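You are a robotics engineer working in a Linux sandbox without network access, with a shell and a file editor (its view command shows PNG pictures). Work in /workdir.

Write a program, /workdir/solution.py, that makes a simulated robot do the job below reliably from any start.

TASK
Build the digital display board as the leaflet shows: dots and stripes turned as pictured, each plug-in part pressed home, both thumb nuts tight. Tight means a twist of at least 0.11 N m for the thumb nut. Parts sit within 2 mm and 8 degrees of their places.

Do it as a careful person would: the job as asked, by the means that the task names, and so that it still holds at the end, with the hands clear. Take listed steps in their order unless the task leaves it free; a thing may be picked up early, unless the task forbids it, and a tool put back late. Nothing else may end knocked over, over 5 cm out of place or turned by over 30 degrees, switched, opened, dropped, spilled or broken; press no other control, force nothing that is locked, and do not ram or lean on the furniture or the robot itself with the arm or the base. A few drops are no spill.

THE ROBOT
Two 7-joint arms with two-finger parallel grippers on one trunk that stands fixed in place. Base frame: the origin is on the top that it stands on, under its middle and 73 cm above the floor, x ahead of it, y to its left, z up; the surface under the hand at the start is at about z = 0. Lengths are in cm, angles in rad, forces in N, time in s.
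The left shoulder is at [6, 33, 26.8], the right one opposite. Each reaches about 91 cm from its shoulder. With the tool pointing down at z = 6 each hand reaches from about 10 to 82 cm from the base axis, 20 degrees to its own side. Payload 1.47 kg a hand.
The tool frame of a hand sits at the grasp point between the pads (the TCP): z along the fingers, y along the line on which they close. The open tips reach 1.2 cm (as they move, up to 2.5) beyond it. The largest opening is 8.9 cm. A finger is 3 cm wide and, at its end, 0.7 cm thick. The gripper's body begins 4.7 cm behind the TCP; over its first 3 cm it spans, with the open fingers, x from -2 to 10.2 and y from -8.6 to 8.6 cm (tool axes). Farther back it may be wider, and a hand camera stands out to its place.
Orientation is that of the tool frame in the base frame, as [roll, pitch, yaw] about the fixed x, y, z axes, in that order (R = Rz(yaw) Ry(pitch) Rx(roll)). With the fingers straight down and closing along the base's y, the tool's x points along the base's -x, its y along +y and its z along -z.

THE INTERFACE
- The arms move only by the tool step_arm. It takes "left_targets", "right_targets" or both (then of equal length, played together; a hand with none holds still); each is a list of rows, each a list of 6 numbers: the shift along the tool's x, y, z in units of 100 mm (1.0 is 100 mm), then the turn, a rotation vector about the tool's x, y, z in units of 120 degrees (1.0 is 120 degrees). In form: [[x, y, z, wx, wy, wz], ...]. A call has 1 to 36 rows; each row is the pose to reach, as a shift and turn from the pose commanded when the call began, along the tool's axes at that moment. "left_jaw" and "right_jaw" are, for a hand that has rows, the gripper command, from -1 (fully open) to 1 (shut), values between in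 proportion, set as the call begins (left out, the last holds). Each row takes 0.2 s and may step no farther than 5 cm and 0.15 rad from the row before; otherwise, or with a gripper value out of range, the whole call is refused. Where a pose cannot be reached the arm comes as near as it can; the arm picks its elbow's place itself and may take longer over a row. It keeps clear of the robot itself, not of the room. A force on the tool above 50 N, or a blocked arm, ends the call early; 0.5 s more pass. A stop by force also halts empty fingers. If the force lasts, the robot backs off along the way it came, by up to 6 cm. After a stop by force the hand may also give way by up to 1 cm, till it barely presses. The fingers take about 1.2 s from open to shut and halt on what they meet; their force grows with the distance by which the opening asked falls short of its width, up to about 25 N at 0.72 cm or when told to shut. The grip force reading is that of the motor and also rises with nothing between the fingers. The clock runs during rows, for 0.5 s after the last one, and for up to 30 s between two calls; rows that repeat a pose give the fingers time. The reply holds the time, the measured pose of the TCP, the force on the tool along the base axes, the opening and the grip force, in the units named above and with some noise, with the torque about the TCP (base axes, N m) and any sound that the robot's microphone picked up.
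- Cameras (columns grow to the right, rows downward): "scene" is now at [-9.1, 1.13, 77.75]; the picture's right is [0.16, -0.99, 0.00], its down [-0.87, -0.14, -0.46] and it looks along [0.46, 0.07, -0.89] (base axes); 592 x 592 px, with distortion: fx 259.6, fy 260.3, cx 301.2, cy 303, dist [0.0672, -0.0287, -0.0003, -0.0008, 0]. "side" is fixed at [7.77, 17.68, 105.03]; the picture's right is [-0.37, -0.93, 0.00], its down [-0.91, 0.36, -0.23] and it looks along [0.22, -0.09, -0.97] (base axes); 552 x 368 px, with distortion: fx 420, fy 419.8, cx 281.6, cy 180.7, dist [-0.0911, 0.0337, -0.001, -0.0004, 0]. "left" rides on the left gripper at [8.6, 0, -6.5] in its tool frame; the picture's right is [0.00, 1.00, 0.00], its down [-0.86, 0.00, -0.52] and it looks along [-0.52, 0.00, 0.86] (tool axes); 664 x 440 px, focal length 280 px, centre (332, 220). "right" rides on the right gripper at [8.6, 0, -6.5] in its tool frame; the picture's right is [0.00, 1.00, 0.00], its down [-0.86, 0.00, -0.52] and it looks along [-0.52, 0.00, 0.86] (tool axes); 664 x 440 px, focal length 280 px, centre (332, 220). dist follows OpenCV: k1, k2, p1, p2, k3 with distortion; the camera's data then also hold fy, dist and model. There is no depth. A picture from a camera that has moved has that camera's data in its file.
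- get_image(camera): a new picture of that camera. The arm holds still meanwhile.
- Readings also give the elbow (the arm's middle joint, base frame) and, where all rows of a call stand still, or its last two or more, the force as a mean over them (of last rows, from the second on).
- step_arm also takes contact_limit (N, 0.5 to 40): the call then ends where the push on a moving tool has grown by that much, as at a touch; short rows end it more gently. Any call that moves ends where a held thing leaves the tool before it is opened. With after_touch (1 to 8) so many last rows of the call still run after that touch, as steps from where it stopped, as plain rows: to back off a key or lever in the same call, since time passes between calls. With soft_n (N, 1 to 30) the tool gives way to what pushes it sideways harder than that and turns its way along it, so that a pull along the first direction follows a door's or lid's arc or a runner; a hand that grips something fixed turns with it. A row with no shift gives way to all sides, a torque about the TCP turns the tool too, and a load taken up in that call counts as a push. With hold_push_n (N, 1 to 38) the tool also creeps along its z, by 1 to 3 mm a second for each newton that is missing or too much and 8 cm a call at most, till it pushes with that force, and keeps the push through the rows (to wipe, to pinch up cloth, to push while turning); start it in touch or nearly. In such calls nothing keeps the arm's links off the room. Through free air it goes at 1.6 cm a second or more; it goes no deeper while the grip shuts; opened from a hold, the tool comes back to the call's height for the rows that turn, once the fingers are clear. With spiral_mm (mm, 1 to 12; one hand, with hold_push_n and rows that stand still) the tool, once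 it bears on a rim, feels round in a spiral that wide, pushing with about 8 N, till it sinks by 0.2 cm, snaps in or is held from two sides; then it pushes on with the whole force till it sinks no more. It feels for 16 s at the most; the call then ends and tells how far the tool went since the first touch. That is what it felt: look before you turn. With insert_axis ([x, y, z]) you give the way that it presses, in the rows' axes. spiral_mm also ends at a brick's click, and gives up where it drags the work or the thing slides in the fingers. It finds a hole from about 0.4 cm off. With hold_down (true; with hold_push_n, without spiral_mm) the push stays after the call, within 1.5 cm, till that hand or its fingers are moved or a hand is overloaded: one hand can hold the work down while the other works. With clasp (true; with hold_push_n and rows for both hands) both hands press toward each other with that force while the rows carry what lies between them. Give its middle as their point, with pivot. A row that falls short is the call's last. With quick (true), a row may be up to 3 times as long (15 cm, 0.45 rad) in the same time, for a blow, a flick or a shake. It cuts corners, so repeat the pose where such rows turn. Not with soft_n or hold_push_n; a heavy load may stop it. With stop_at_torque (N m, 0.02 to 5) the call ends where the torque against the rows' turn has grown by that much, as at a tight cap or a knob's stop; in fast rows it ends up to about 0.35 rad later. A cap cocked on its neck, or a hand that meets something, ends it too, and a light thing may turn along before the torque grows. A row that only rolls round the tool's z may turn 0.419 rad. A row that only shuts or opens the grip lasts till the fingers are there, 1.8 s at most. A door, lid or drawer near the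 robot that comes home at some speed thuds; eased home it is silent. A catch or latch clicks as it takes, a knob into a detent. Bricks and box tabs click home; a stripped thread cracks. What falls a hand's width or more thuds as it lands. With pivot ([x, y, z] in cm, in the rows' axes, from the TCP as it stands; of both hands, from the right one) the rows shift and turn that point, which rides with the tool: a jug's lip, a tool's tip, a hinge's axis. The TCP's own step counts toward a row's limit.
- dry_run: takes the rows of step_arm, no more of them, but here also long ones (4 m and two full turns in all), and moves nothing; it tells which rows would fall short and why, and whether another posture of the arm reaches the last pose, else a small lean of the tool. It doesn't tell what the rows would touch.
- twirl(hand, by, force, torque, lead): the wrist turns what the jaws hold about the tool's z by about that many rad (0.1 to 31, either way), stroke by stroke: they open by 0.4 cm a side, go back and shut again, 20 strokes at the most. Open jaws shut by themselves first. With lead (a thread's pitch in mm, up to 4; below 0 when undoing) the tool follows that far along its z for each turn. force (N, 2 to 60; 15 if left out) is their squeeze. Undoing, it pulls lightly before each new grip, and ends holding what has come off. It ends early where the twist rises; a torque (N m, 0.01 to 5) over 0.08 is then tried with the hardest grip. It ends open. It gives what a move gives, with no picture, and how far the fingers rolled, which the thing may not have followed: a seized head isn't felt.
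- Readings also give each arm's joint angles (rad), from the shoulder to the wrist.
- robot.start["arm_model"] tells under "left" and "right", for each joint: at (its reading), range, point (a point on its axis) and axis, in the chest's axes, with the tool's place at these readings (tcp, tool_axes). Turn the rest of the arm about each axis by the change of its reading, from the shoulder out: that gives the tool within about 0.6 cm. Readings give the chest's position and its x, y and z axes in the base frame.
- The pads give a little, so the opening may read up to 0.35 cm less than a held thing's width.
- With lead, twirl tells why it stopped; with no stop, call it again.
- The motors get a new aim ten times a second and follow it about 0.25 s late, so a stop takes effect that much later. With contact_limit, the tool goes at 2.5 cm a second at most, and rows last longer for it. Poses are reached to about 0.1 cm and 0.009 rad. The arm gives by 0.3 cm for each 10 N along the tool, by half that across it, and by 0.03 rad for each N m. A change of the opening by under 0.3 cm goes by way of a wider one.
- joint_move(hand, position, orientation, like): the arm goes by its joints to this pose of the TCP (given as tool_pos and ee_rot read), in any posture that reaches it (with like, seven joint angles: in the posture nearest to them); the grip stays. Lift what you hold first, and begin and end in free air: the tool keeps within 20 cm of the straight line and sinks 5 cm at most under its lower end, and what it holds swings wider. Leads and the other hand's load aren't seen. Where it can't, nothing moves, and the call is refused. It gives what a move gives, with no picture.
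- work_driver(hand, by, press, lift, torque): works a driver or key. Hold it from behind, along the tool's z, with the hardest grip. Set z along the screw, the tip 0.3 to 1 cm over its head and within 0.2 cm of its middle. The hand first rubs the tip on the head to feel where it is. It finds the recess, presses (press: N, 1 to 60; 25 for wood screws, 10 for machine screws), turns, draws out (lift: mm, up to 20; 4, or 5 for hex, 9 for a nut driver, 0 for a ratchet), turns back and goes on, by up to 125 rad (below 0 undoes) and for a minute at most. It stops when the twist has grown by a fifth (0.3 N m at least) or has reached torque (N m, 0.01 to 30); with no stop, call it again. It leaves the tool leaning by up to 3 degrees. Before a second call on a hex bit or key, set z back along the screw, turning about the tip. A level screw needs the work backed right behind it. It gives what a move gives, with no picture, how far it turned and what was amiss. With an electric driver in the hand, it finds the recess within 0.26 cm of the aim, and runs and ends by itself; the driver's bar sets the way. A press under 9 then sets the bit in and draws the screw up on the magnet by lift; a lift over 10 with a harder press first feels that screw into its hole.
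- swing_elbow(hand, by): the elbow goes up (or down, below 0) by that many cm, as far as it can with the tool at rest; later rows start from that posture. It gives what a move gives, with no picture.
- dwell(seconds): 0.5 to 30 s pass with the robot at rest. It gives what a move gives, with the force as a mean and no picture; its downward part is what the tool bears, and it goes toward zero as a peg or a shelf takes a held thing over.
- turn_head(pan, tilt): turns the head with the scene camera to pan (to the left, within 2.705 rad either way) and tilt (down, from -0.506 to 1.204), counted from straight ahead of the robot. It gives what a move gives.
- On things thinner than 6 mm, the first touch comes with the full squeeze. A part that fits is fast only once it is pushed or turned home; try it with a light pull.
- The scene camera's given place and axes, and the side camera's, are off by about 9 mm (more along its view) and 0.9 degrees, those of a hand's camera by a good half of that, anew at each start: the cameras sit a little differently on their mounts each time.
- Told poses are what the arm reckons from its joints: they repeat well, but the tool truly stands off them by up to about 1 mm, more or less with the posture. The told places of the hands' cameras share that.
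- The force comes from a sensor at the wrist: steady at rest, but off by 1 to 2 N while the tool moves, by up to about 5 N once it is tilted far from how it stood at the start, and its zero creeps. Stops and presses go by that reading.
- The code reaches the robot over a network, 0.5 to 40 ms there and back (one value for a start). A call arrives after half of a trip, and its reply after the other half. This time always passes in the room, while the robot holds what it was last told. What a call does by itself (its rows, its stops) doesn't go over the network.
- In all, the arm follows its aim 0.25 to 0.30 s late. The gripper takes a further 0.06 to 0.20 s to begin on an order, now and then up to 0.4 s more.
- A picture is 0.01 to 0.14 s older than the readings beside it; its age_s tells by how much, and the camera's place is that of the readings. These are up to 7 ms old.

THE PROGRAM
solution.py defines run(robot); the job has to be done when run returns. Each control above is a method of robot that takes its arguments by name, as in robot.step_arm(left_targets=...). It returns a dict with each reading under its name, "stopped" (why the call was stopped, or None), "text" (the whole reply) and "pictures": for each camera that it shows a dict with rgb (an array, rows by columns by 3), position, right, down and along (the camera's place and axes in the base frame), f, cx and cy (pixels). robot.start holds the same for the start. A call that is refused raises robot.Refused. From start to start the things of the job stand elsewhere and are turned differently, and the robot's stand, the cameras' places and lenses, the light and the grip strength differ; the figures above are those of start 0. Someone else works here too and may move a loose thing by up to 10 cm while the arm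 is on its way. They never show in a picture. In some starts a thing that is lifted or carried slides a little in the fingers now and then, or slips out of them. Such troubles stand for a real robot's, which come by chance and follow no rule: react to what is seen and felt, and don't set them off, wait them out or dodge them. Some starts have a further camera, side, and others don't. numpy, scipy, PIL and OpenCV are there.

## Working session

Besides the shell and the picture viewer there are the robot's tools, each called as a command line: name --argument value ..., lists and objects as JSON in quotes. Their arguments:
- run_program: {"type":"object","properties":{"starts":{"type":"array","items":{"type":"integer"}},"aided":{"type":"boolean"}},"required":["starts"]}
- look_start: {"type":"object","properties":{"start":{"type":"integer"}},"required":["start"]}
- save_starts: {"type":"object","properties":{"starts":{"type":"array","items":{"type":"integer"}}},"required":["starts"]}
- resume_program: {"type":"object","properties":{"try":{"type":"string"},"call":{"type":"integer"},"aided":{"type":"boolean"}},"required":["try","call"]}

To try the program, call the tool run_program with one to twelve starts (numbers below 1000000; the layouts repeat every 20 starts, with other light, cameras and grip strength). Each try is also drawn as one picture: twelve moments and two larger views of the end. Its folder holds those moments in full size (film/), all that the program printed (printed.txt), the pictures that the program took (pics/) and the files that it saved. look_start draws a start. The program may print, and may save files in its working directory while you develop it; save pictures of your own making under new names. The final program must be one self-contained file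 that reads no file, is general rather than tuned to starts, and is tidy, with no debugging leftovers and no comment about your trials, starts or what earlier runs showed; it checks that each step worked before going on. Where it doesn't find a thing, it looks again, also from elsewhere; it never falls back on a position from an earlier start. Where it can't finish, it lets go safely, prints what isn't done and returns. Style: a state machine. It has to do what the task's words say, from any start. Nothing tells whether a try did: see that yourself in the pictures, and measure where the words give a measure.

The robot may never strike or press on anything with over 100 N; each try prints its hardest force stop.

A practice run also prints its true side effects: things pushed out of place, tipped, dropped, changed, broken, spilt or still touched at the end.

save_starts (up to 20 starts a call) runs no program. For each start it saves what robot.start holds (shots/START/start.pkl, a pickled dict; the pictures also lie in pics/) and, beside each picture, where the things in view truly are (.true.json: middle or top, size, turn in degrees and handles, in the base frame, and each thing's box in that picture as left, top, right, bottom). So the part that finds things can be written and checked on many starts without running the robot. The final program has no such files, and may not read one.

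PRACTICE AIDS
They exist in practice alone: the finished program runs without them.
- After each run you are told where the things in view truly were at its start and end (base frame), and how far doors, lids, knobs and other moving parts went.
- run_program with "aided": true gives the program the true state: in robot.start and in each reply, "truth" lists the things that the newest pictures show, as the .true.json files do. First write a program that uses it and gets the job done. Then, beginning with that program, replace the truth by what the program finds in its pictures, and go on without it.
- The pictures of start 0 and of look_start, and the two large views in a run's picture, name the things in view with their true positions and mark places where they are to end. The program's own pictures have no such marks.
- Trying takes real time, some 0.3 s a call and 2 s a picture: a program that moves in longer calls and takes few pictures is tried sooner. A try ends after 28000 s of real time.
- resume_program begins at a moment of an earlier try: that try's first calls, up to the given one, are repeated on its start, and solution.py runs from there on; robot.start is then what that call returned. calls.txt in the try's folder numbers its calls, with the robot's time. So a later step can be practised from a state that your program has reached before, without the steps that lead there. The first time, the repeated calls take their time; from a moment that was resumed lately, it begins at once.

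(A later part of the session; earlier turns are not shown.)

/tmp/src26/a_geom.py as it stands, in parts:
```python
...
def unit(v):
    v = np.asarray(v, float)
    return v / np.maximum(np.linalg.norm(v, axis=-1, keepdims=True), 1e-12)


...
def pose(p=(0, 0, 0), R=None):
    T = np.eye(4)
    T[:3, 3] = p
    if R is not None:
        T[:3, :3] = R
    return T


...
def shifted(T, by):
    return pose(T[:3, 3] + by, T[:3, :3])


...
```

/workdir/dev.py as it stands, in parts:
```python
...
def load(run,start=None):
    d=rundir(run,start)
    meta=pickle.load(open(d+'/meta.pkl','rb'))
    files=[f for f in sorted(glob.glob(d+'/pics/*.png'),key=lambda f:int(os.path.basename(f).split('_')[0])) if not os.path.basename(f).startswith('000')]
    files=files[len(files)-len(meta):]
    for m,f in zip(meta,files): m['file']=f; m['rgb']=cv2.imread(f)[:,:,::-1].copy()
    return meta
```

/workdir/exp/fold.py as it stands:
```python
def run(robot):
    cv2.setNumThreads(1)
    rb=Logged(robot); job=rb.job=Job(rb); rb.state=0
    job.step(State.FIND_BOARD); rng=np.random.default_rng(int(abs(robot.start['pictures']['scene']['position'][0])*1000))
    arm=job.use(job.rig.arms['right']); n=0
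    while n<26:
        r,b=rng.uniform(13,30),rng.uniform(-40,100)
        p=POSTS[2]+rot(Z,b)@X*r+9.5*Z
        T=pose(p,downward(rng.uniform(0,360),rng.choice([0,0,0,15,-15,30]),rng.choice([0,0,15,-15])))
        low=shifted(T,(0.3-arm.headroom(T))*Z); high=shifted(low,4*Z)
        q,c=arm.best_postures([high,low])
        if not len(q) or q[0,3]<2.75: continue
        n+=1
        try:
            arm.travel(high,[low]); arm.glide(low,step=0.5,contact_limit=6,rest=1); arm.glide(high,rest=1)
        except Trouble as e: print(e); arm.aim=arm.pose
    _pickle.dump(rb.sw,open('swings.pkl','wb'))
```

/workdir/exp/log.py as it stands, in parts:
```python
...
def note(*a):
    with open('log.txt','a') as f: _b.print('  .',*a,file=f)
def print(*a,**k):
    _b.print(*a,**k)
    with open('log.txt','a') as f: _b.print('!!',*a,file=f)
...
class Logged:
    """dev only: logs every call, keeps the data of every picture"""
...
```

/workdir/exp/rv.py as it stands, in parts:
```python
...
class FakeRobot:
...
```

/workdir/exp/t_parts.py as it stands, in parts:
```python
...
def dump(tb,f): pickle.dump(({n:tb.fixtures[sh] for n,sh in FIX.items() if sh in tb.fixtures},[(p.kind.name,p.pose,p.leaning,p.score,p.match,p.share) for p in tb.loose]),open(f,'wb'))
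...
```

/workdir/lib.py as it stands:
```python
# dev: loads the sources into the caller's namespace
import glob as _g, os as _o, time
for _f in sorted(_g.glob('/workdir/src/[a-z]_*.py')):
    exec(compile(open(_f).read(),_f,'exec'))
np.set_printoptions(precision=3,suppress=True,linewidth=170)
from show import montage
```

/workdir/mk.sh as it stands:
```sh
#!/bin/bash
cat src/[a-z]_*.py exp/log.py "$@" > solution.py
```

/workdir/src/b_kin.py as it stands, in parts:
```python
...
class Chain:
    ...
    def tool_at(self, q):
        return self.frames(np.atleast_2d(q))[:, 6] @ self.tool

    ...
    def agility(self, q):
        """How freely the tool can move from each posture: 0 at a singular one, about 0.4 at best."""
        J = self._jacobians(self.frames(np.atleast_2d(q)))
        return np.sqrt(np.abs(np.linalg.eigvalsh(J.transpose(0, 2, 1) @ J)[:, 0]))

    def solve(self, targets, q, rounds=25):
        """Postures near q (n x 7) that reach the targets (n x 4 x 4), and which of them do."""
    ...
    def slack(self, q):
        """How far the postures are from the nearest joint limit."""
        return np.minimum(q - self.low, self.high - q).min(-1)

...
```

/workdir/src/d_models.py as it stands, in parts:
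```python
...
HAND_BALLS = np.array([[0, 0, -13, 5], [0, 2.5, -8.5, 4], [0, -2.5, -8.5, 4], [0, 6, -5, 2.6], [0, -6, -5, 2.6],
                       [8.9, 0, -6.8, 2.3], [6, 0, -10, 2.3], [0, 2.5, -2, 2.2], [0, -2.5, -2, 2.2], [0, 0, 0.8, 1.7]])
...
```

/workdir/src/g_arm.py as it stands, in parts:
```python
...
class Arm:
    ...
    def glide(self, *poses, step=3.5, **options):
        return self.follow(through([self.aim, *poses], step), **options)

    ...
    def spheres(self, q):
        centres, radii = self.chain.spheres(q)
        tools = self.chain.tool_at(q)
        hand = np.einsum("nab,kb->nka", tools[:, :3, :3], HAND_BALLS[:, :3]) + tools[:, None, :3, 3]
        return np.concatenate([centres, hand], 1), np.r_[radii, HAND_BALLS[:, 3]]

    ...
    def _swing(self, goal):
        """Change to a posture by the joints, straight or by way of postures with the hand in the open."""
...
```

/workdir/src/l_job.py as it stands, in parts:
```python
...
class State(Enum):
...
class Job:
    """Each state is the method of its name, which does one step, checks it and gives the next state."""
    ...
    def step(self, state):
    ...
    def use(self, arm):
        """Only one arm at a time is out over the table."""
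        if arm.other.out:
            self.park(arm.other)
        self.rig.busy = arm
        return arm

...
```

```bash
cd /workdir && sed -i 's/downward(rng.uniform(0,360),rng.choice(\[0,0,0,15,-15,30\]),rng.choice(\[0,0,15,-15\]))/downward(rng.uniform(0,360),rng.choice([0,0,0,15,-15,30]))@rot(X,rng.choice([0,0,15,-15]))/' exp/fold.py && ./mk.sh exp/fold.py && ./py -c "import solution"
```

```text
(no output)
```

run_program --starts '[0,11,14,17,5,1]' --aided true

```text
start 0: the program ran to its end; ended at 323 s after 171 calls; force stops 0; side effects: none; picture: runs/044_start0/film.png
truly, at the start (base frame, cm): coin cell middle [29.8, -28.6, 2.0], turned -90.0 degrees; red window pane middle [38.8, -23.3, 2.1], turned -90.0 degrees; digit module middle [40.1, 38.7, 0.7], turned 132.0 degrees; digit module middle [30.6, 32.3, 1.8], turned 131.0 degrees; digit module middle [31.3, 44.1, 0.7], turned 129.0 degrees; digit module middle [22.3, 16.5, 0.7], turned 103.0 degrees; colon module middle [46.2, 40.4, 0.7], turned 153.0 degrees; long chip middle [19.3, 21.4, 0.5], turned -153.0 degrees; short chip middle [44.6, 12.4, 0.5], turned 86.0 degrees; blue capacitor middle [25.1, 36.6, 0.7], turned -178.0 degrees; brown capacitor middle [23.9, 9.3, 0.5], turned 118.0 degrees; orange relay middle [31.7, 37.8, 1.0], turned 57.0 degrees; buzzer module middle [45.2, 5.3, 0.8], turned -37.0 degrees; white fuse middle [29.7, -23.7, 2.0], turned -90.0 degrees; red button cap middle [45.7, -14.6, 0.5], turned 132.0 degrees; yellow button cap middle [58.3, -21.4, 0.5], turned 74.0 degrees
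truly, at the end (base frame, cm): coin cell middle [29.8, -28.6, 2.0], turned -90.0 degrees; white spacer middle [18.3, 11.7, 0.9], turned -7.0 degrees; white spacer middle [11.2, -3.2, 0.9], turned -91.0 degrees; red window pane middle [38.8, -23.3, 2.1], turned -90.0 degrees; digit module middle [40.1, 38.7, 0.7], turned 132.0 degrees; digit module middle [30.6, 32.3, 1.8], turned 131.0 degrees; digit module middle [31.3, 44.1, 0.7], turned 129.0 degrees; digit module middle [22.3, 16.5, 0.7], turned 103.0 degrees; colon module middle [46.2, 40.4, 0.7], turned 153.0 degrees; long chip middle [19.3, 21.4, 0.5], turned -153.0 degrees; short chip middle [44.6, 12.4, 0.5], turned 86.0 degrees; blue capacitor middle [25.1, 36.6, 0.7], turned -178.0 degrees; brown capacitor middle [23.9, 9.3, 0.5], turned 118.0 degrees; orange relay middle [31.7, 37.8, 1.0], turned 57.0 degrees; buzzer module middle [45.2, 5.3, 0.8], turned -37.0 degrees; white fuse middle [29.7, -23.7, 2.0], turned -90.0 degrees

start 11: the program ran to its end; ended at 281 s after 142 calls; force stops 0; side effects: none; picture: runs/044_start11/film.png
truly, at the start (base frame, cm): coin cell middle [29.8, -28.6, 2.0], turned -90.0 degrees; white spacer middle [38.6, -36.2, 0.9], turned -125.0 degrees; white spacer middle [48.0, -19.4, 0.9], turned -173.0 degrees; red window pane middle [38.8, -23.3, 2.1], turned -90.0 degrees; digit module middle [21.6, 31.5, 0.7], turned -99.0 degrees; digit module middle [25.1, 37.7, 0.7], turned 6.0 degrees; digit module middle [23.1, 0.3, 0.7], turned 47.0 degrees; digit module middle [43.2, 16.2, 0.7], turned -13.0 degrees; colon module middle [24.0, 10.1, 0.7], turned -125.0 degrees; long chip middle [14.7, 20.8, 0.5], turned 81.0 degrees; short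 chip middle [43.4, 24.6, 0.5], turned 99.0 degrees; blue capacitor middle [37.3, 33.9, 2.5], turned 83.0 degrees; brown capacitor middle [30.5, 27.7, 1.9], turned 165.0 degrees; orange relay middle [43.4, 31.7, 1.0], turned 110.0 degrees; buzzer module middle [42.8, 41.4, 0.8], turned 109.0 degrees; white fuse middle [29.7, -23.7, 2.0], turned -90.0 degrees
truly, at the end (base frame, cm): coin cell middle [29.8, -28.6, 2.0], turned -90.0 degrees; white spacer middle [38.6, -36.2, 0.9], turned -125.0 degrees; white spacer middle [48.0, -19.4, 0.9], turned -173.0 degrees; red window pane middle [38.8, -23.3, 2.1], turned -90.0 degrees; digit module middle [21.6, 31.5, 0.7], turned -99.0 degrees; digit module middle [25.1, 37.7, 0.7], turned 6.0 degrees; digit module middle [23.1, 0.3, 0.7], turned 47.0 degrees; digit module middle [43.2, 16.2, 0.7], turned -13.0 degrees; colon module middle [24.0, 10.1, 0.7], turned -125.0 degrees; long chip middle [14.7, 20.8, 0.5], turned 81.0 degrees; short chip middle [43.4, 24.6, 0.5], turned 99.0 degrees; blue capacitor middle [37.3, 33.9, 2.5], turned 83.0 degrees; brown capacitor middle [30.5, 27.7, 1.9], turned 165.0 degrees; orange relay middle [43.4, 31.7, 1.0], turned 110.0 degrees; buzzer module middle [42.8, 41.4, 0.8], turned 109.0 degrees; white fuse middle [29.7, -23.7, 2.0], turned -90.0 degrees

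start 14: the program ran to its end; ended at 346 s after 203 calls; force stops 0; side effects: none; picture: runs/044_start14/film.png
truly, at the start (base frame, cm): coin cell middle [28.9, -31.3, 2.0], turned -86.0 degrees; white spacer middle [31.5, -24.8, 1.9], turned 108.0 degrees; white spacer middle [19.9, 0.2, 0.9], turned 47.0 degrees; red window pane middle [37.5, -25.2, 2.1], turned -86.0 degrees; digit module middle [28.2, 42.6, 0.7], turned 103.0 degrees; digit module middle [46.4, 38.4, 0.7], turned 42.0 degrees; digit module middle [42.8, 0.8, 0.7], turned 174.0 degrees; digit module middle [21.8, 35.1, 0.7], turned -31.0 degrees; colon module middle [28.8, 37.7, 0.9], turned 16.0 degrees; long chip middle [25.4, 22.8, 0.5], turned 59.0 degrees; short chip middle [20.3, 10.7, 0.5], turned 148.0 degrees; blue capacitor middle [44.0, 34.8, 0.7], turned -59.0 degrees; brown capacitor middle [22.3, 8.1, 0.5], turned -73.0 degrees; orange relay middle [31.8, 15.6, 0.8], turned 46.0 degrees; buzzer module middle [44.9, 28.1, 0.8], turned 167.0 degrees; white fuse middle [28.5, -26.4, 2.0], turned -86.0 degrees
truly, at the end (base frame, cm): coin cell middle [28.9, -31.3, 2.0], turned -86.0 degrees; white spacer middle [31.5, -24.8, 1.9], turned 108.0 degrees; white spacer middle [19.9, 0.2, 0.9], turned 47.0 degrees; red window pane middle [37.5, -25.2, 2.1], turned -86.0 degrees; digit module middle [28.2, 42.6, 0.7], turned 103.0 degrees; digit module middle [46.4, 38.4, 0.7], turned 42.0 degrees; digit module middle [42.8, 0.8, 0.7], turned 174.0 degrees; digit module middle [21.8, 35.1, 0.7], turned -31.0 degrees; colon module middle [28.8, 37.7, 0.9], turned 16.0 degrees; long chip middle [25.4, 22.8, 0.5], turned 59.0 degrees; short chip middle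 [20.3, 10.7, 0.5], turned 148.0 degrees; blue capacitor middle [44.0, 34.8, 0.7], turned -59.0 degrees; brown capacitor middle [22.3, 8.1, 0.5], turned -73.0 degrees; orange relay middle [31.8, 15.6, 0.8], turned 46.0 degrees; buzzer module middle [44.9, 28.1, 0.8], turned 167.0 degrees; white fuse middle [28.5, -26.4, 2.0], turned -86.0 degrees

start 17: the program ran to its end; ended at 300 s after 169 calls; force stops 0; side effects: none; picture: runs/044_start17/film.png
truly, at the start (base frame, cm): coin cell middle [21.3, -30.8, 2.0], turned -106.0 degrees; white spacer middle [47.2, -2.9, 0.9], turned -91.0 degrees; white spacer middle [23.9, -17.3, 1.9], turned 96.0 degrees; red window pane middle [31.4, -28.2, 2.1], turned -106.0 degrees; digit module middle [43.6, 39.9, 0.7], turned -13.0 degrees; digit module middle [30.5, 38.9, 0.7], turned 23.0 degrees; digit module middle [32.4, 14.8, 0.9], turned -174.0 degrees; digit module middle [43.5, 25.0, 0.7], turned -91.0 degrees; colon module middle [20.4, 9.4, 0.7], turned 97.0 degrees; long chip middle [42.5, 32.1, 1.1], turned 32.0 degrees; short chip middle [45.8, 6.4, 0.5], turned 27.0 degrees; blue capacitor middle [35.3, 38.6, 0.7], turned -9.0 degrees; brown capacitor middle [34.7, 27.5, 2.2], turned -177.0 degrees; orange relay middle [23.3, 24.7, 1.0], turned -55.0 degrees; buzzer module middle [22.1, 33.3, 0.8], turned 58.0 degrees; white fuse middle [22.6, -26.1, 2.0], turned -106.0 degrees
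truly, at the end (base frame, cm): coin cell middle [21.3, -30.8, 2.0], turned -106.0 degrees; white spacer middle [47.2, -2.9, 0.9], turned -91.0 degrees; white spacer middle [23.9, -17.3, 1.9], turned 96.0 degrees; red window pane middle [31.4, -28.2, 2.1], turned -106.0 degrees; digit module middle [43.6, 39.9, 0.7], turned -13.0 degrees; digit module middle [30.5, 38.9, 0.7], turned 23.0 degrees; digit module middle [32.4, 14.8, 0.9], turned -174.0 degrees; digit module middle [43.5, 25.0, 0.7], turned -91.0 degrees; colon module middle [20.4, 9.4, 0.7], turned 97.0 degrees; long chip middle [42.5, 32.1, 1.1], turned 32.0 degrees; short chip middle [45.8, 6.4, 0.5], turned 27.0 degrees; blue capacitor middle [35.3, 38.6, 0.7], turned -9.0 degrees; brown capacitor middle [34.7, 27.5, 2.2], turned -177.0 degrees; orange relay middle [23.3, 24.7, 1.0], turned -55.0 degrees; buzzer module middle [22.1, 33.3, 0.8], turned 58.0 degrees; white fuse middle [22.6, -26.1, 2.0], turned -106.0 degrees

start 5: the program ran to its end; ended at 323 s after 174 calls; force stops 0; side effects: none; picture: runs/044_start5/film.png
truly, at the start (base frame, cm): coin cell middle [22.6, -29.4, 2.0], turned -69.0 degrees; white spacer middle [18.1, -36.8, 0.9], turned -73.0 degrees; white spacer middle [48.0, 3.1, 0.9], turned 129.0 degrees; red window pane middle [29.2, -21.2, 2.1], turned -69.0 degrees; digit module middle [43.6, 20.0, 0.7], turned 5.0 degrees; digit module middle [29.1, 43.2, 0.7], turned 87.0 degrees; digit module middle [43.3, 33.8, 0.7], turned -101.0 degrees; digit module middle [31.4, 16.5, 0.7], turned -107.0 degrees; colon module middle [21.5, 27.5, 0.7], turned -127.0 degrees; long chip middle [23.0, 6.4, 0.5], turned -21.0 degrees; short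 chip middle [44.1, 29.0, 0.5], turned 158.0 degrees; blue capacitor middle [27.1, 25.8, 1.4], turned -101.0 degrees; brown capacitor middle [44.8, 43.0, 0.5], turned -25.0 degrees; orange relay middle [41.3, 15.4, 1.0], turned -16.0 degrees; buzzer module middle [42.6, -2.5, 0.8], turned -96.0 degrees; white fuse middle [20.8, -24.8, 2.0], turned -69.0 degrees
truly, at the end (base frame, cm): coin cell middle [22.6, -29.4, 2.0], turned -69.0 degrees; white spacer middle [18.1, -36.8, 0.9], turned -73.0 degrees; white spacer middle [48.0, 3.1, 0.9], turned 129.0 degrees; red window pane middle [29.2, -21.2, 2.1], turned -69.0 degrees; digit module middle [43.6, 20.0, 0.7], turned 5.0 degrees; digit module middle [29.1, 43.2, 0.7], turned 87.0 degrees; digit module middle [43.3, 33.8, 0.7], turned -101.0 degrees; digit module middle [31.4, 16.5, 0.7], turned -107.0 degrees; colon module middle [21.5, 27.5, 0.7], turned -127.0 degrees; long chip middle [23.0, 6.4, 0.5], turned -21.0 degrees; short chip middle [44.1, 29.0, 0.5], turned 158.0 degrees; blue capacitor middle [27.1, 25.8, 1.4], turned -101.0 degrees; brown capacitor middle [44.8, 43.0, 0.5], turned -25.0 degrees; orange relay middle [41.3, 15.4, 1.0], turned -16.0 degrees; buzzer module middle [42.6, -2.5, 0.8], turned -96.0 degrees; white fuse middle [20.8, -24.8, 2.0], turned -69.0 degrees

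start 1: the program ran to its end; ended at 361 s after 198 calls; force stops 0; side effects: none; picture: runs/044_start1/film.png
truly, at the start (base frame, cm): coin cell middle [24.8, -33.6, 2.0], turned -90.0 degrees; white spacer middle [26.0, -38.9, 0.9], turned -79.0 degrees; white spacer middle [29.4, -42.0, 0.9], turned 77.0 degrees; red window pane middle [33.8, -28.3, 2.1], turned -90.0 degrees; digit module middle [34.1, 33.9, 0.7], turned 66.0 degrees; digit module middle [40.3, 33.0, 0.7], turned -16.0 degrees; digit module middle [40.5, -4.2, 0.7], turned -143.0 degrees; digit module middle [20.7, 24.7, 0.8], turned 116.0 degrees; colon module middle [23.4, 10.5, 0.7], turned -121.0 degrees; long chip middle [35.5, 11.7, 0.8], turned -37.0 degrees; short chip middle [17.5, -8.7, 0.5], turned 46.0 degrees; blue capacitor middle [17.3, 10.0, 0.6], turned 128.0 degrees; brown capacitor middle [14.5, 20.2, 0.5], turned -10.0 degrees; orange relay middle [43.6, 21.7, 1.0], turned 55.0 degrees; buzzer module middle [18.5, 16.6, 0.8], turned 12.0 degrees; white fuse middle [24.7, -28.7, 2.0], turned -90.0 degrees
truly, at the end (base frame, cm): coin cell middle [24.8, -33.6, 2.0], turned -90.0 degrees; white spacer middle [26.0, -38.9, 0.9], turned -79.0 degrees; white spacer middle [21.4, -41.3, 0.9], turned 74.0 degrees; red window pane middle [33.8, -28.3, 2.1], turned -90.0 degrees; digit module middle [34.1, 33.9, 0.7], turned 66.0 degrees; digit module middle [40.3, 33.0, 0.7], turned -16.0 degrees; digit module middle [40.5, -4.2, 0.7], turned -143.0 degrees; digit module middle [20.7, 24.7, 0.8], turned 116.0 degrees; colon module middle [23.4, 10.5, 0.7], turned -121.0 degrees; long chip middle [35.5, 11.7, 0.8], turned -37.0 degrees; short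 chip middle [17.5, -8.7, 0.5], turned 46.0 degrees; blue capacitor middle [17.3, 10.0, 0.6], turned 128.0 degrees; brown capacitor middle [14.5, 20.2, 0.5], turned -10.0 degrees; orange relay middle [43.6, 21.7, 1.0], turned 55.0 degrees; buzzer module middle [18.5, 16.6, 0.8], turned 12.0 degrees; white fuse middle [24.7, -28.7, 2.0], turned -90.0 degrees
```

```bash
cd /workdir && cat > exp/sw.py <<'E'
import sys,glob; sys.path.insert(0,'exp')
from rv import *
rows=[]
for d in sorted(glob.glob(f'runs/{int(sys.argv[1]):03d}_start*')):
    job=Job(FakeRobot(pickle.load(open(d+'/start.pkl','rb'))))
    for n,h,q0,path,q1,cl,st in pickle.load(open(d+'/swings.pkl','rb')):
        a=job.rig.arms[h]; P=np.vstack([q0,path]); dq=q1-path[-1]
        c,r=a.spheres(np.array([path[-1],q1])); 
        wrist=len(r)-len(HAND_BALLS)-3; cc,_=a.spheres(P)
        own=(np.linalg.norm(cc[:,wrist:,None]-cc[:,None,:5],axis=-1)-r[wrist:,None]-r[:5]).min()
        rows.append((np.linalg.norm(c[0,7]-c[1,7]),d[9:],n,h[0],len(path)-1,int(cl),P[:,3].max().round(2),own.round(1),a.chain.agility(P).min().round(2),a.chain.slack(P).min().round(2),path[-1][:6].round(2).tolist(),dq[:5].round(2).tolist()))
rows.sort(key=lambda r:-r[0]); e=np.array([r[0] for r in rows]); print(len(rows),np.quantile(e,[.5,.9,.97,.99]).round(2))
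for r in rows[:int(sys.argv[2])]: print(round(r[0],1),*r[1:])
q4=np.array([r[6] for r in rows])
for lo,hi in ((0,2.5),(2.5,2.8),(2.8,2.95),(2.95,3.05),(3.05,3.15),(3.15,4)):
    k=(q4>=lo)&(q4<hi)
    if k.any(): print(lo,hi,k.sum(),np.quantile(e[k],[.5,.9,1]).round(1))
E
./py exp/sw.py 44 22
```

```text
509 [0.07 0.23 0.37 0.52]
1.5 start5 158 r 22 0 2.77 4.5 0.2 0.04 [0.78, -0.29, -0.66, 2.61, 3.0, -0.64] [0.13, -0.04, -0.09, 0.01, -0.08]
1.1 start5 61 r 9 1 2.86 3.3 0.22 0.1 [1.25, -0.27, -0.38, 2.86, 2.46, -0.57] [0.12, -0.02, -0.11, 0.01, -0.05]
0.6 start14 124 r 10 0 3.01 6.1 0.33 0.15 [0.35, -0.7, 0.9, 2.84, 0.23, 1.24] [0.02, 0.01, -0.02, 0.0, -0.02]
0.5 start5 159 r 5 0 2.7 6.8 0.21 0.14 [0.5, -0.37, -0.34, 2.7, 2.85, -0.54] [0.05, -0.01, -0.03, 0.0, -0.03]
0.5 start5 62 r 2 0 2.87 2.7 0.22 0.18 [1.39, -0.44, -0.49, 2.82, 2.46, -0.78] [0.04, -0.01, -0.03, 0.0, -0.02]
0.5 start0 86 r 2 0 3.04 5.4 0.34 0.12 [0.07, -0.78, -0.29, 3.04, -0.26, 0.88] [0.02, -0.0, -0.02, -0.0, -0.02]
0.5 start1 40 r 21 0 2.88 9.1 0.37 0.28 [0.38, -0.86, -1.12, 2.75, -0.88, 1.06] [0.01, -0.01, -0.01, -0.0, -0.01]
0.4 start17 164 r 2 0 2.93 8.9 0.39 0.23 [0.13, -0.58, -0.39, 2.89, -0.52, 1.01] [0.02, -0.0, -0.02, -0.0, -0.01]
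0.4 start1 11 r 2 0 2.98 7.7 0.41 0.18 [0.72, -0.55, -0.05, 2.93, -0.03, 0.76] [-0.02, -0.0, 0.03, 0.0, 0.02]
0.4 start5 13 r 2 0 2.86 7.8 0.41 0.29 [1.45, -0.43, 0.19, 2.82, -0.2, 1.21] [0.03, 0.0, -0.03, -0.0, -0.01]
0.4 start1 24 r 2 0 3.05 7.8 0.32 0.11 [0.02, -0.77, 0.17, 2.99, -0.22, 1.1] [0.02, -0.0, -0.02, -0.0, -0.01]
0.4 start1 29 r 7 0 2.97 6.8 0.36 0.19 [1.46, -0.63, -0.43, 2.95, -0.35, 0.81] [0.02, -0.01, -0.02, -0.0, -0.02]
0.4 start1 161 r 2 0 2.95 8.7 0.4 0.21 [-0.47, -0.53, 0.05, 2.91, 0.04, 0.75] [0.02, 0.0, -0.03, -0.0, -0.02]
0.4 start5 46 r 2 0 3.05 5.9 0.36 0.11 [0.98, -0.67, 0.02, 3.0, 0.01, 0.81] [0.02, -0.0, -0.02, 0.0, -0.02]
0.4 start14 65 r 2 0 2.96 6.9 0.36 0.2 [0.94, -0.71, -0.44, 2.9, -0.38, 1.19] [0.02, -0.0, -0.02, -0.0, -0.01]
0.4 start14 94 r 2 0 3.0 7.8 0.36 0.16 [1.33, -0.71, 0.16, 2.93, 0.08, 1.29] [0.02, 0.0, -0.02, 0.0, -0.01]
0.4 start11 2 r 10 0 2.95 8.3 0.36 0.21 [0.73, -0.61, 0.33, 2.95, 0.26, 0.8] [0.02, 0.0, -0.02, 0.0, -0.02]
0.3 start11 139 r 23 0 3.08 4.0 0.28 0.08 [1.0, -0.96, -0.55, 3.05, -0.41, 1.07] [0.01, -0.0, -0.01, -0.0, -0.01]
0.3 start17 1 l 23 0 2.54 15.3 0.46 0.29 [-0.19, -0.77, 0.06, 2.54, 0.04, 1.37] [0.02, -0.0, -0.01, 0.0, -0.01]
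0.3 start1 193 r 2 0 3.1 5.0 0.28 0.06 [0.0, -0.82, -0.04, 3.05, -0.57, 1.26] [0.01, 0.0, -0.01, -0.0, -0.01]
0.3 start14 139 r 6 0 2.93 5.9 0.31 0.23 [0.2, -0.65, -0.65, 2.9, -0.5, 0.85] [0.02, -0.0, -0.02, -0.0, -0.01]
0.3 start0 106 r 2 0 3.07 4.0 0.28 0.09 [-0.37, -0.71, 0.15, 3.03, 0.45, 0.69] [-0.01, -0.0, 0.02, -0.0, 0.02]
2.5 2.8 37 [0.  0.3 1.5]
2.8 2.95 177 [0.1 0.2 1.1]
2.95 3.05 186 [0.1 0.2 0.6]
3.05 3.15 109 [0.1 0.3 0.4]
```

```bash
cd /workdir && ./py -c "
import pickle; s=pickle.load(open('/workdir/shots/0/start.pkl','rb')); print(s['arm_model']['left']['range'])" && cat > exp/fold.py <<'E'
def run(robot):
    cv2.setNumThreads(1)
    rb=Logged(robot); job=rb.job=Job(rb); rb.state=0
    job.step(State.FIND_BOARD)
    arm=job.use(job.rig.arms['left'])
    q=np.array([0.38,-0.94,0.42,3.06,0.62,1.19,-0.73]); T0=arm.chain.tool_at(q)[0]
    for out,cl in ((0,6),(0,None),(0.5,6),(1,6),(1.5,6),(2.5,6)):
        T=shifted(T0,out*unit(np.array([10,-16,0.]))); qq=arm.chain.solve(T[None],q[None])[0][0]
        if not arm._swing(qq): print('no swing'); continue
        note('start',out,arm.joints)
        for dz in (3.2,0.5,0.5,0.5,0.5,0.5,0.5):
            try: arm.glide(shifted(arm.aim,-dz*Z),rest=1,**({'contact_limit':cl} if cl and dz<1 else {}))
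            except Trouble as e: print(e)
            note(arm.pose[2,3].round(1),arm.joints.round(2).tolist())
        arm.glide(shifted(arm.aim,6.2*Z),rest=1)
    _pickle.dump(rb.sw,open('swings.pkl','wb'))
E
./mk.sh exp/fold.py
```

```text
[[-3.05433, 3.05433], [-2.02458, 2.05949], [-3.05433, 3.05433], [-0.05236, 3.15905], [-3.05433, 3.05433], [-1.65806, 3.10669], [-3.05433, 3.05433]]
```

run_program --starts '[0]' --aided true

```text
start 0: the program ran to its end; ended at 64 s after 56 calls; force stops 0; side effects: none; picture: runs/045_start0/film.png
truly, at the start (base frame, cm): coin cell middle [29.8, -28.6, 2.0], turned -90.0 degrees; red window pane middle [38.8, -23.3, 2.1], turned -90.0 degrees; digit module middle [40.1, 38.7, 0.7], turned 132.0 degrees; digit module middle [30.6, 32.3, 1.8], turned 131.0 degrees; digit module middle [31.3, 44.1, 0.7], turned 129.0 degrees; digit module middle [22.3, 16.5, 0.7], turned 103.0 degrees; colon module middle [46.2, 40.4, 0.7], turned 153.0 degrees; long chip middle [19.3, 21.4, 0.5], turned -153.0 degrees; short chip middle [44.6, 12.4, 0.5], turned 86.0 degrees; blue capacitor middle [25.1, 36.6, 0.7], turned -178.0 degrees; brown capacitor middle [23.9, 9.3, 0.5], turned 118.0 degrees; orange relay middle [31.7, 37.8, 1.0], turned 57.0 degrees; buzzer module middle [45.2, 5.3, 0.8], turned -37.0 degrees; white fuse middle [29.7, -23.7, 2.0], turned -90.0 degrees; red button cap middle [45.7, -14.6, 0.5], turned 132.0 degrees; yellow button cap middle [58.3, -21.4, 0.5], turned 74.0 degrees
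truly, at the end (base frame, cm): coin cell middle [29.8, -28.6, 2.0], turned -90.0 degrees; red window pane middle [38.8, -23.3, 2.1], turned -90.0 degrees; digit module middle [40.1, 38.7, 0.7], turned 132.0 degrees; digit module middle [30.6, 32.3, 1.8], turned 131.0 degrees; digit module middle [31.3, 44.1, 0.7], turned 129.0 degrees; digit module middle [22.3, 16.5, 0.7], turned 103.0 degrees; colon module middle [46.2, 40.4, 0.7], turned 153.0 degrees; long chip middle [19.3, 21.4, 0.5], turned -153.0 degrees; short chip middle [44.6, 12.4, 0.5], turned 86.0 degrees; blue capacitor middle [25.1, 36.6, 0.7], turned -178.0 degrees; brown capacitor middle [23.9, 9.3, 0.5], turned 118.0 degrees; orange relay middle [31.7, 37.8, 1.0], turned 57.0 degrees; buzzer module middle [45.2, 5.3, 0.8], turned -37.0 degrees; white fuse middle [29.7, -23.7, 2.0], turned -90.0 degrees; red button cap middle [45.7, -14.6, 0.5], turned 132.0 degrees; yellow button cap middle [58.3, -21.4, 0.5], turned 74.0 degrees
```

```bash
cd /workdir && grep -E "^  \.|!!" runs/045_start0/log.txt | cut -c1-100
```

```text
  . start 0 [ 0.377 -0.946  0.426  3.063  0.625  1.194 -0.731]
  . 7.5 [0.4, -0.82, 0.47, 3.11, 0.7, 1.03, -0.77]
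  . 7.1 [0.41, -0.79, 0.48, 3.11, 0.72, 1.0, -0.78]
  . 6.5 [0.41, -0.76, 0.49, 3.12, 0.73, 0.96, -0.79]
  . 6.0 [0.42, -0.73, 0.49, 3.12, 0.74, 0.93, -0.8]
  . 5.6 [0.63, -0.67, 0.22, 3.15, 0.55, 0.81, -0.66]
  . 5.1 [0.7, -0.63, 0.13, 3.15, 0.49, 0.75, -0.63]
  . 4.5 [0.77, -0.6, 0.04, 3.16, 0.44, 0.7, -0.6]
  . start 0 [ 0.375 -0.944  0.426  3.061  0.625  1.194 -0.735]
  . 7.5 [0.4, -0.82, 0.47, 3.11, 0.7, 1.03, -0.77]
  . 7.0 [0.41, -0.79, 0.48, 3.11, 0.72, 0.99, -0.78]
  . 6.5 [0.41, -0.76, 0.49, 3.12, 0.73, 0.96, -0.79]
  . 6.0 [0.42, -0.73, 0.49, 3.12, 0.74, 0.93, -0.8]
  . 5.5 [0.63, -0.67, 0.22, 3.15, 0.55, 0.81, -0.67]
  . 5.0 [0.7, -0.63, 0.13, 3.15, 0.5, 0.75, -0.64]
  . 4.6 [0.77, -0.6, 0.04, 3.16, 0.44, 0.7, -0.6]
  . start 0.5 [ 0.387 -0.908  0.421  3.047  0.621  1.166 -0.724]
  . 7.5 [0.42, -0.78, 0.46, 3.1, 0.7, 1.0, -0.76]
  . 7.0 [0.42, -0.76, 0.47, 3.1, 0.71, 0.97, -0.77]
  . 6.5 [0.42, -0.73, 0.48, 3.11, 0.72, 0.94, -0.78]
  . 6.1 [0.42, -0.7, 0.48, 3.11, 0.73, 0.91, -0.79]
  . 5.5 [0.43, -0.67, 0.49, 3.11, 0.75, 0.88, -0.8]
  . 5.0 [0.43, -0.64, 0.49, 3.12, 0.76, 0.84, -0.81]
  . 4.6 [0.44, -0.61, 0.5, 3.12, 0.78, 0.81, -0.82]
  . start 1 [ 0.353 -0.888  0.464  3.032  0.653  1.164 -0.744]
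  . 7.5 [0.37, -0.76, 0.51, 3.08, 0.73, 1.0, -0.78]
  . 7.0 [0.38, -0.73, 0.52, 3.08, 0.74, 0.97, -0.79]
  . 6.5 [0.38, -0.71, 0.53, 3.08, 0.75, 0.94, -0.8]
  . 6.0 [0.38, -0.68, 0.53, 3.09, 0.77, 0.91, -0.81]
  . 5.6 [0.38, -0.65, 0.54, 3.09, 0.78, 0.88, -0.82]
  . 5.0 [0.39, -0.62, 0.55, 3.09, 0.8, 0.84, -0.83]
  . 4.6 [0.39, -0.59, 0.56, 3.09, 0.81, 0.81, -0.84]
  . start 1.5 [ 0.361 -0.859  0.456  3.021  0.646  1.141 -0.737]
  . 7.5 [0.38, -0.72, 0.5, 3.06, 0.72, 0.97, -0.78]
  . 7.1 [0.38, -0.7, 0.51, 3.07, 0.73, 0.95, -0.78]
  . 6.5 [0.39, -0.68, 0.52, 3.07, 0.75, 0.92, -0.79]
  . 6.0 [0.39, -0.65, 0.52, 3.07, 0.76, 0.88, -0.8]
  . 5.5 [0.39, -0.62, 0.53, 3.08, 0.77, 0.85, -0.81]
  . 5.1 [0.39, -0.59, 0.54, 3.08, 0.78, 0.83, -0.82]
  . 4.5 [0.4, -0.56, 0.54, 3.08, 0.8, 0.79, -0.83]
  . start 2.5 [ 0.368 -0.792  0.463  2.991  0.646  1.098 -0.724]
  . 7.5 [0.38, -0.66, 0.5, 3.03, 0.71, 0.94, -0.77]
  . 7.0 [0.39, -0.64, 0.51, 3.04, 0.72, 0.91, -0.77]
  . 6.6 [0.39, -0.62, 0.52, 3.04, 0.74, 0.88, -0.78]
  . 6.0 [0.39, -0.59, 0.52, 3.04, 0.75, 0.85, -0.79]
  . 5.5 [0.39, -0.56, 0.53, 3.05, 0.76, 0.82, -0.8]
  . 5.0 [0.39, -0.53, 0.54, 3.05, 0.77, 0.79, -0.81]
  . 4.6 [0.4, -0.5, 0.54, 3.05, 0.78, 0.76, -0.82]
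```

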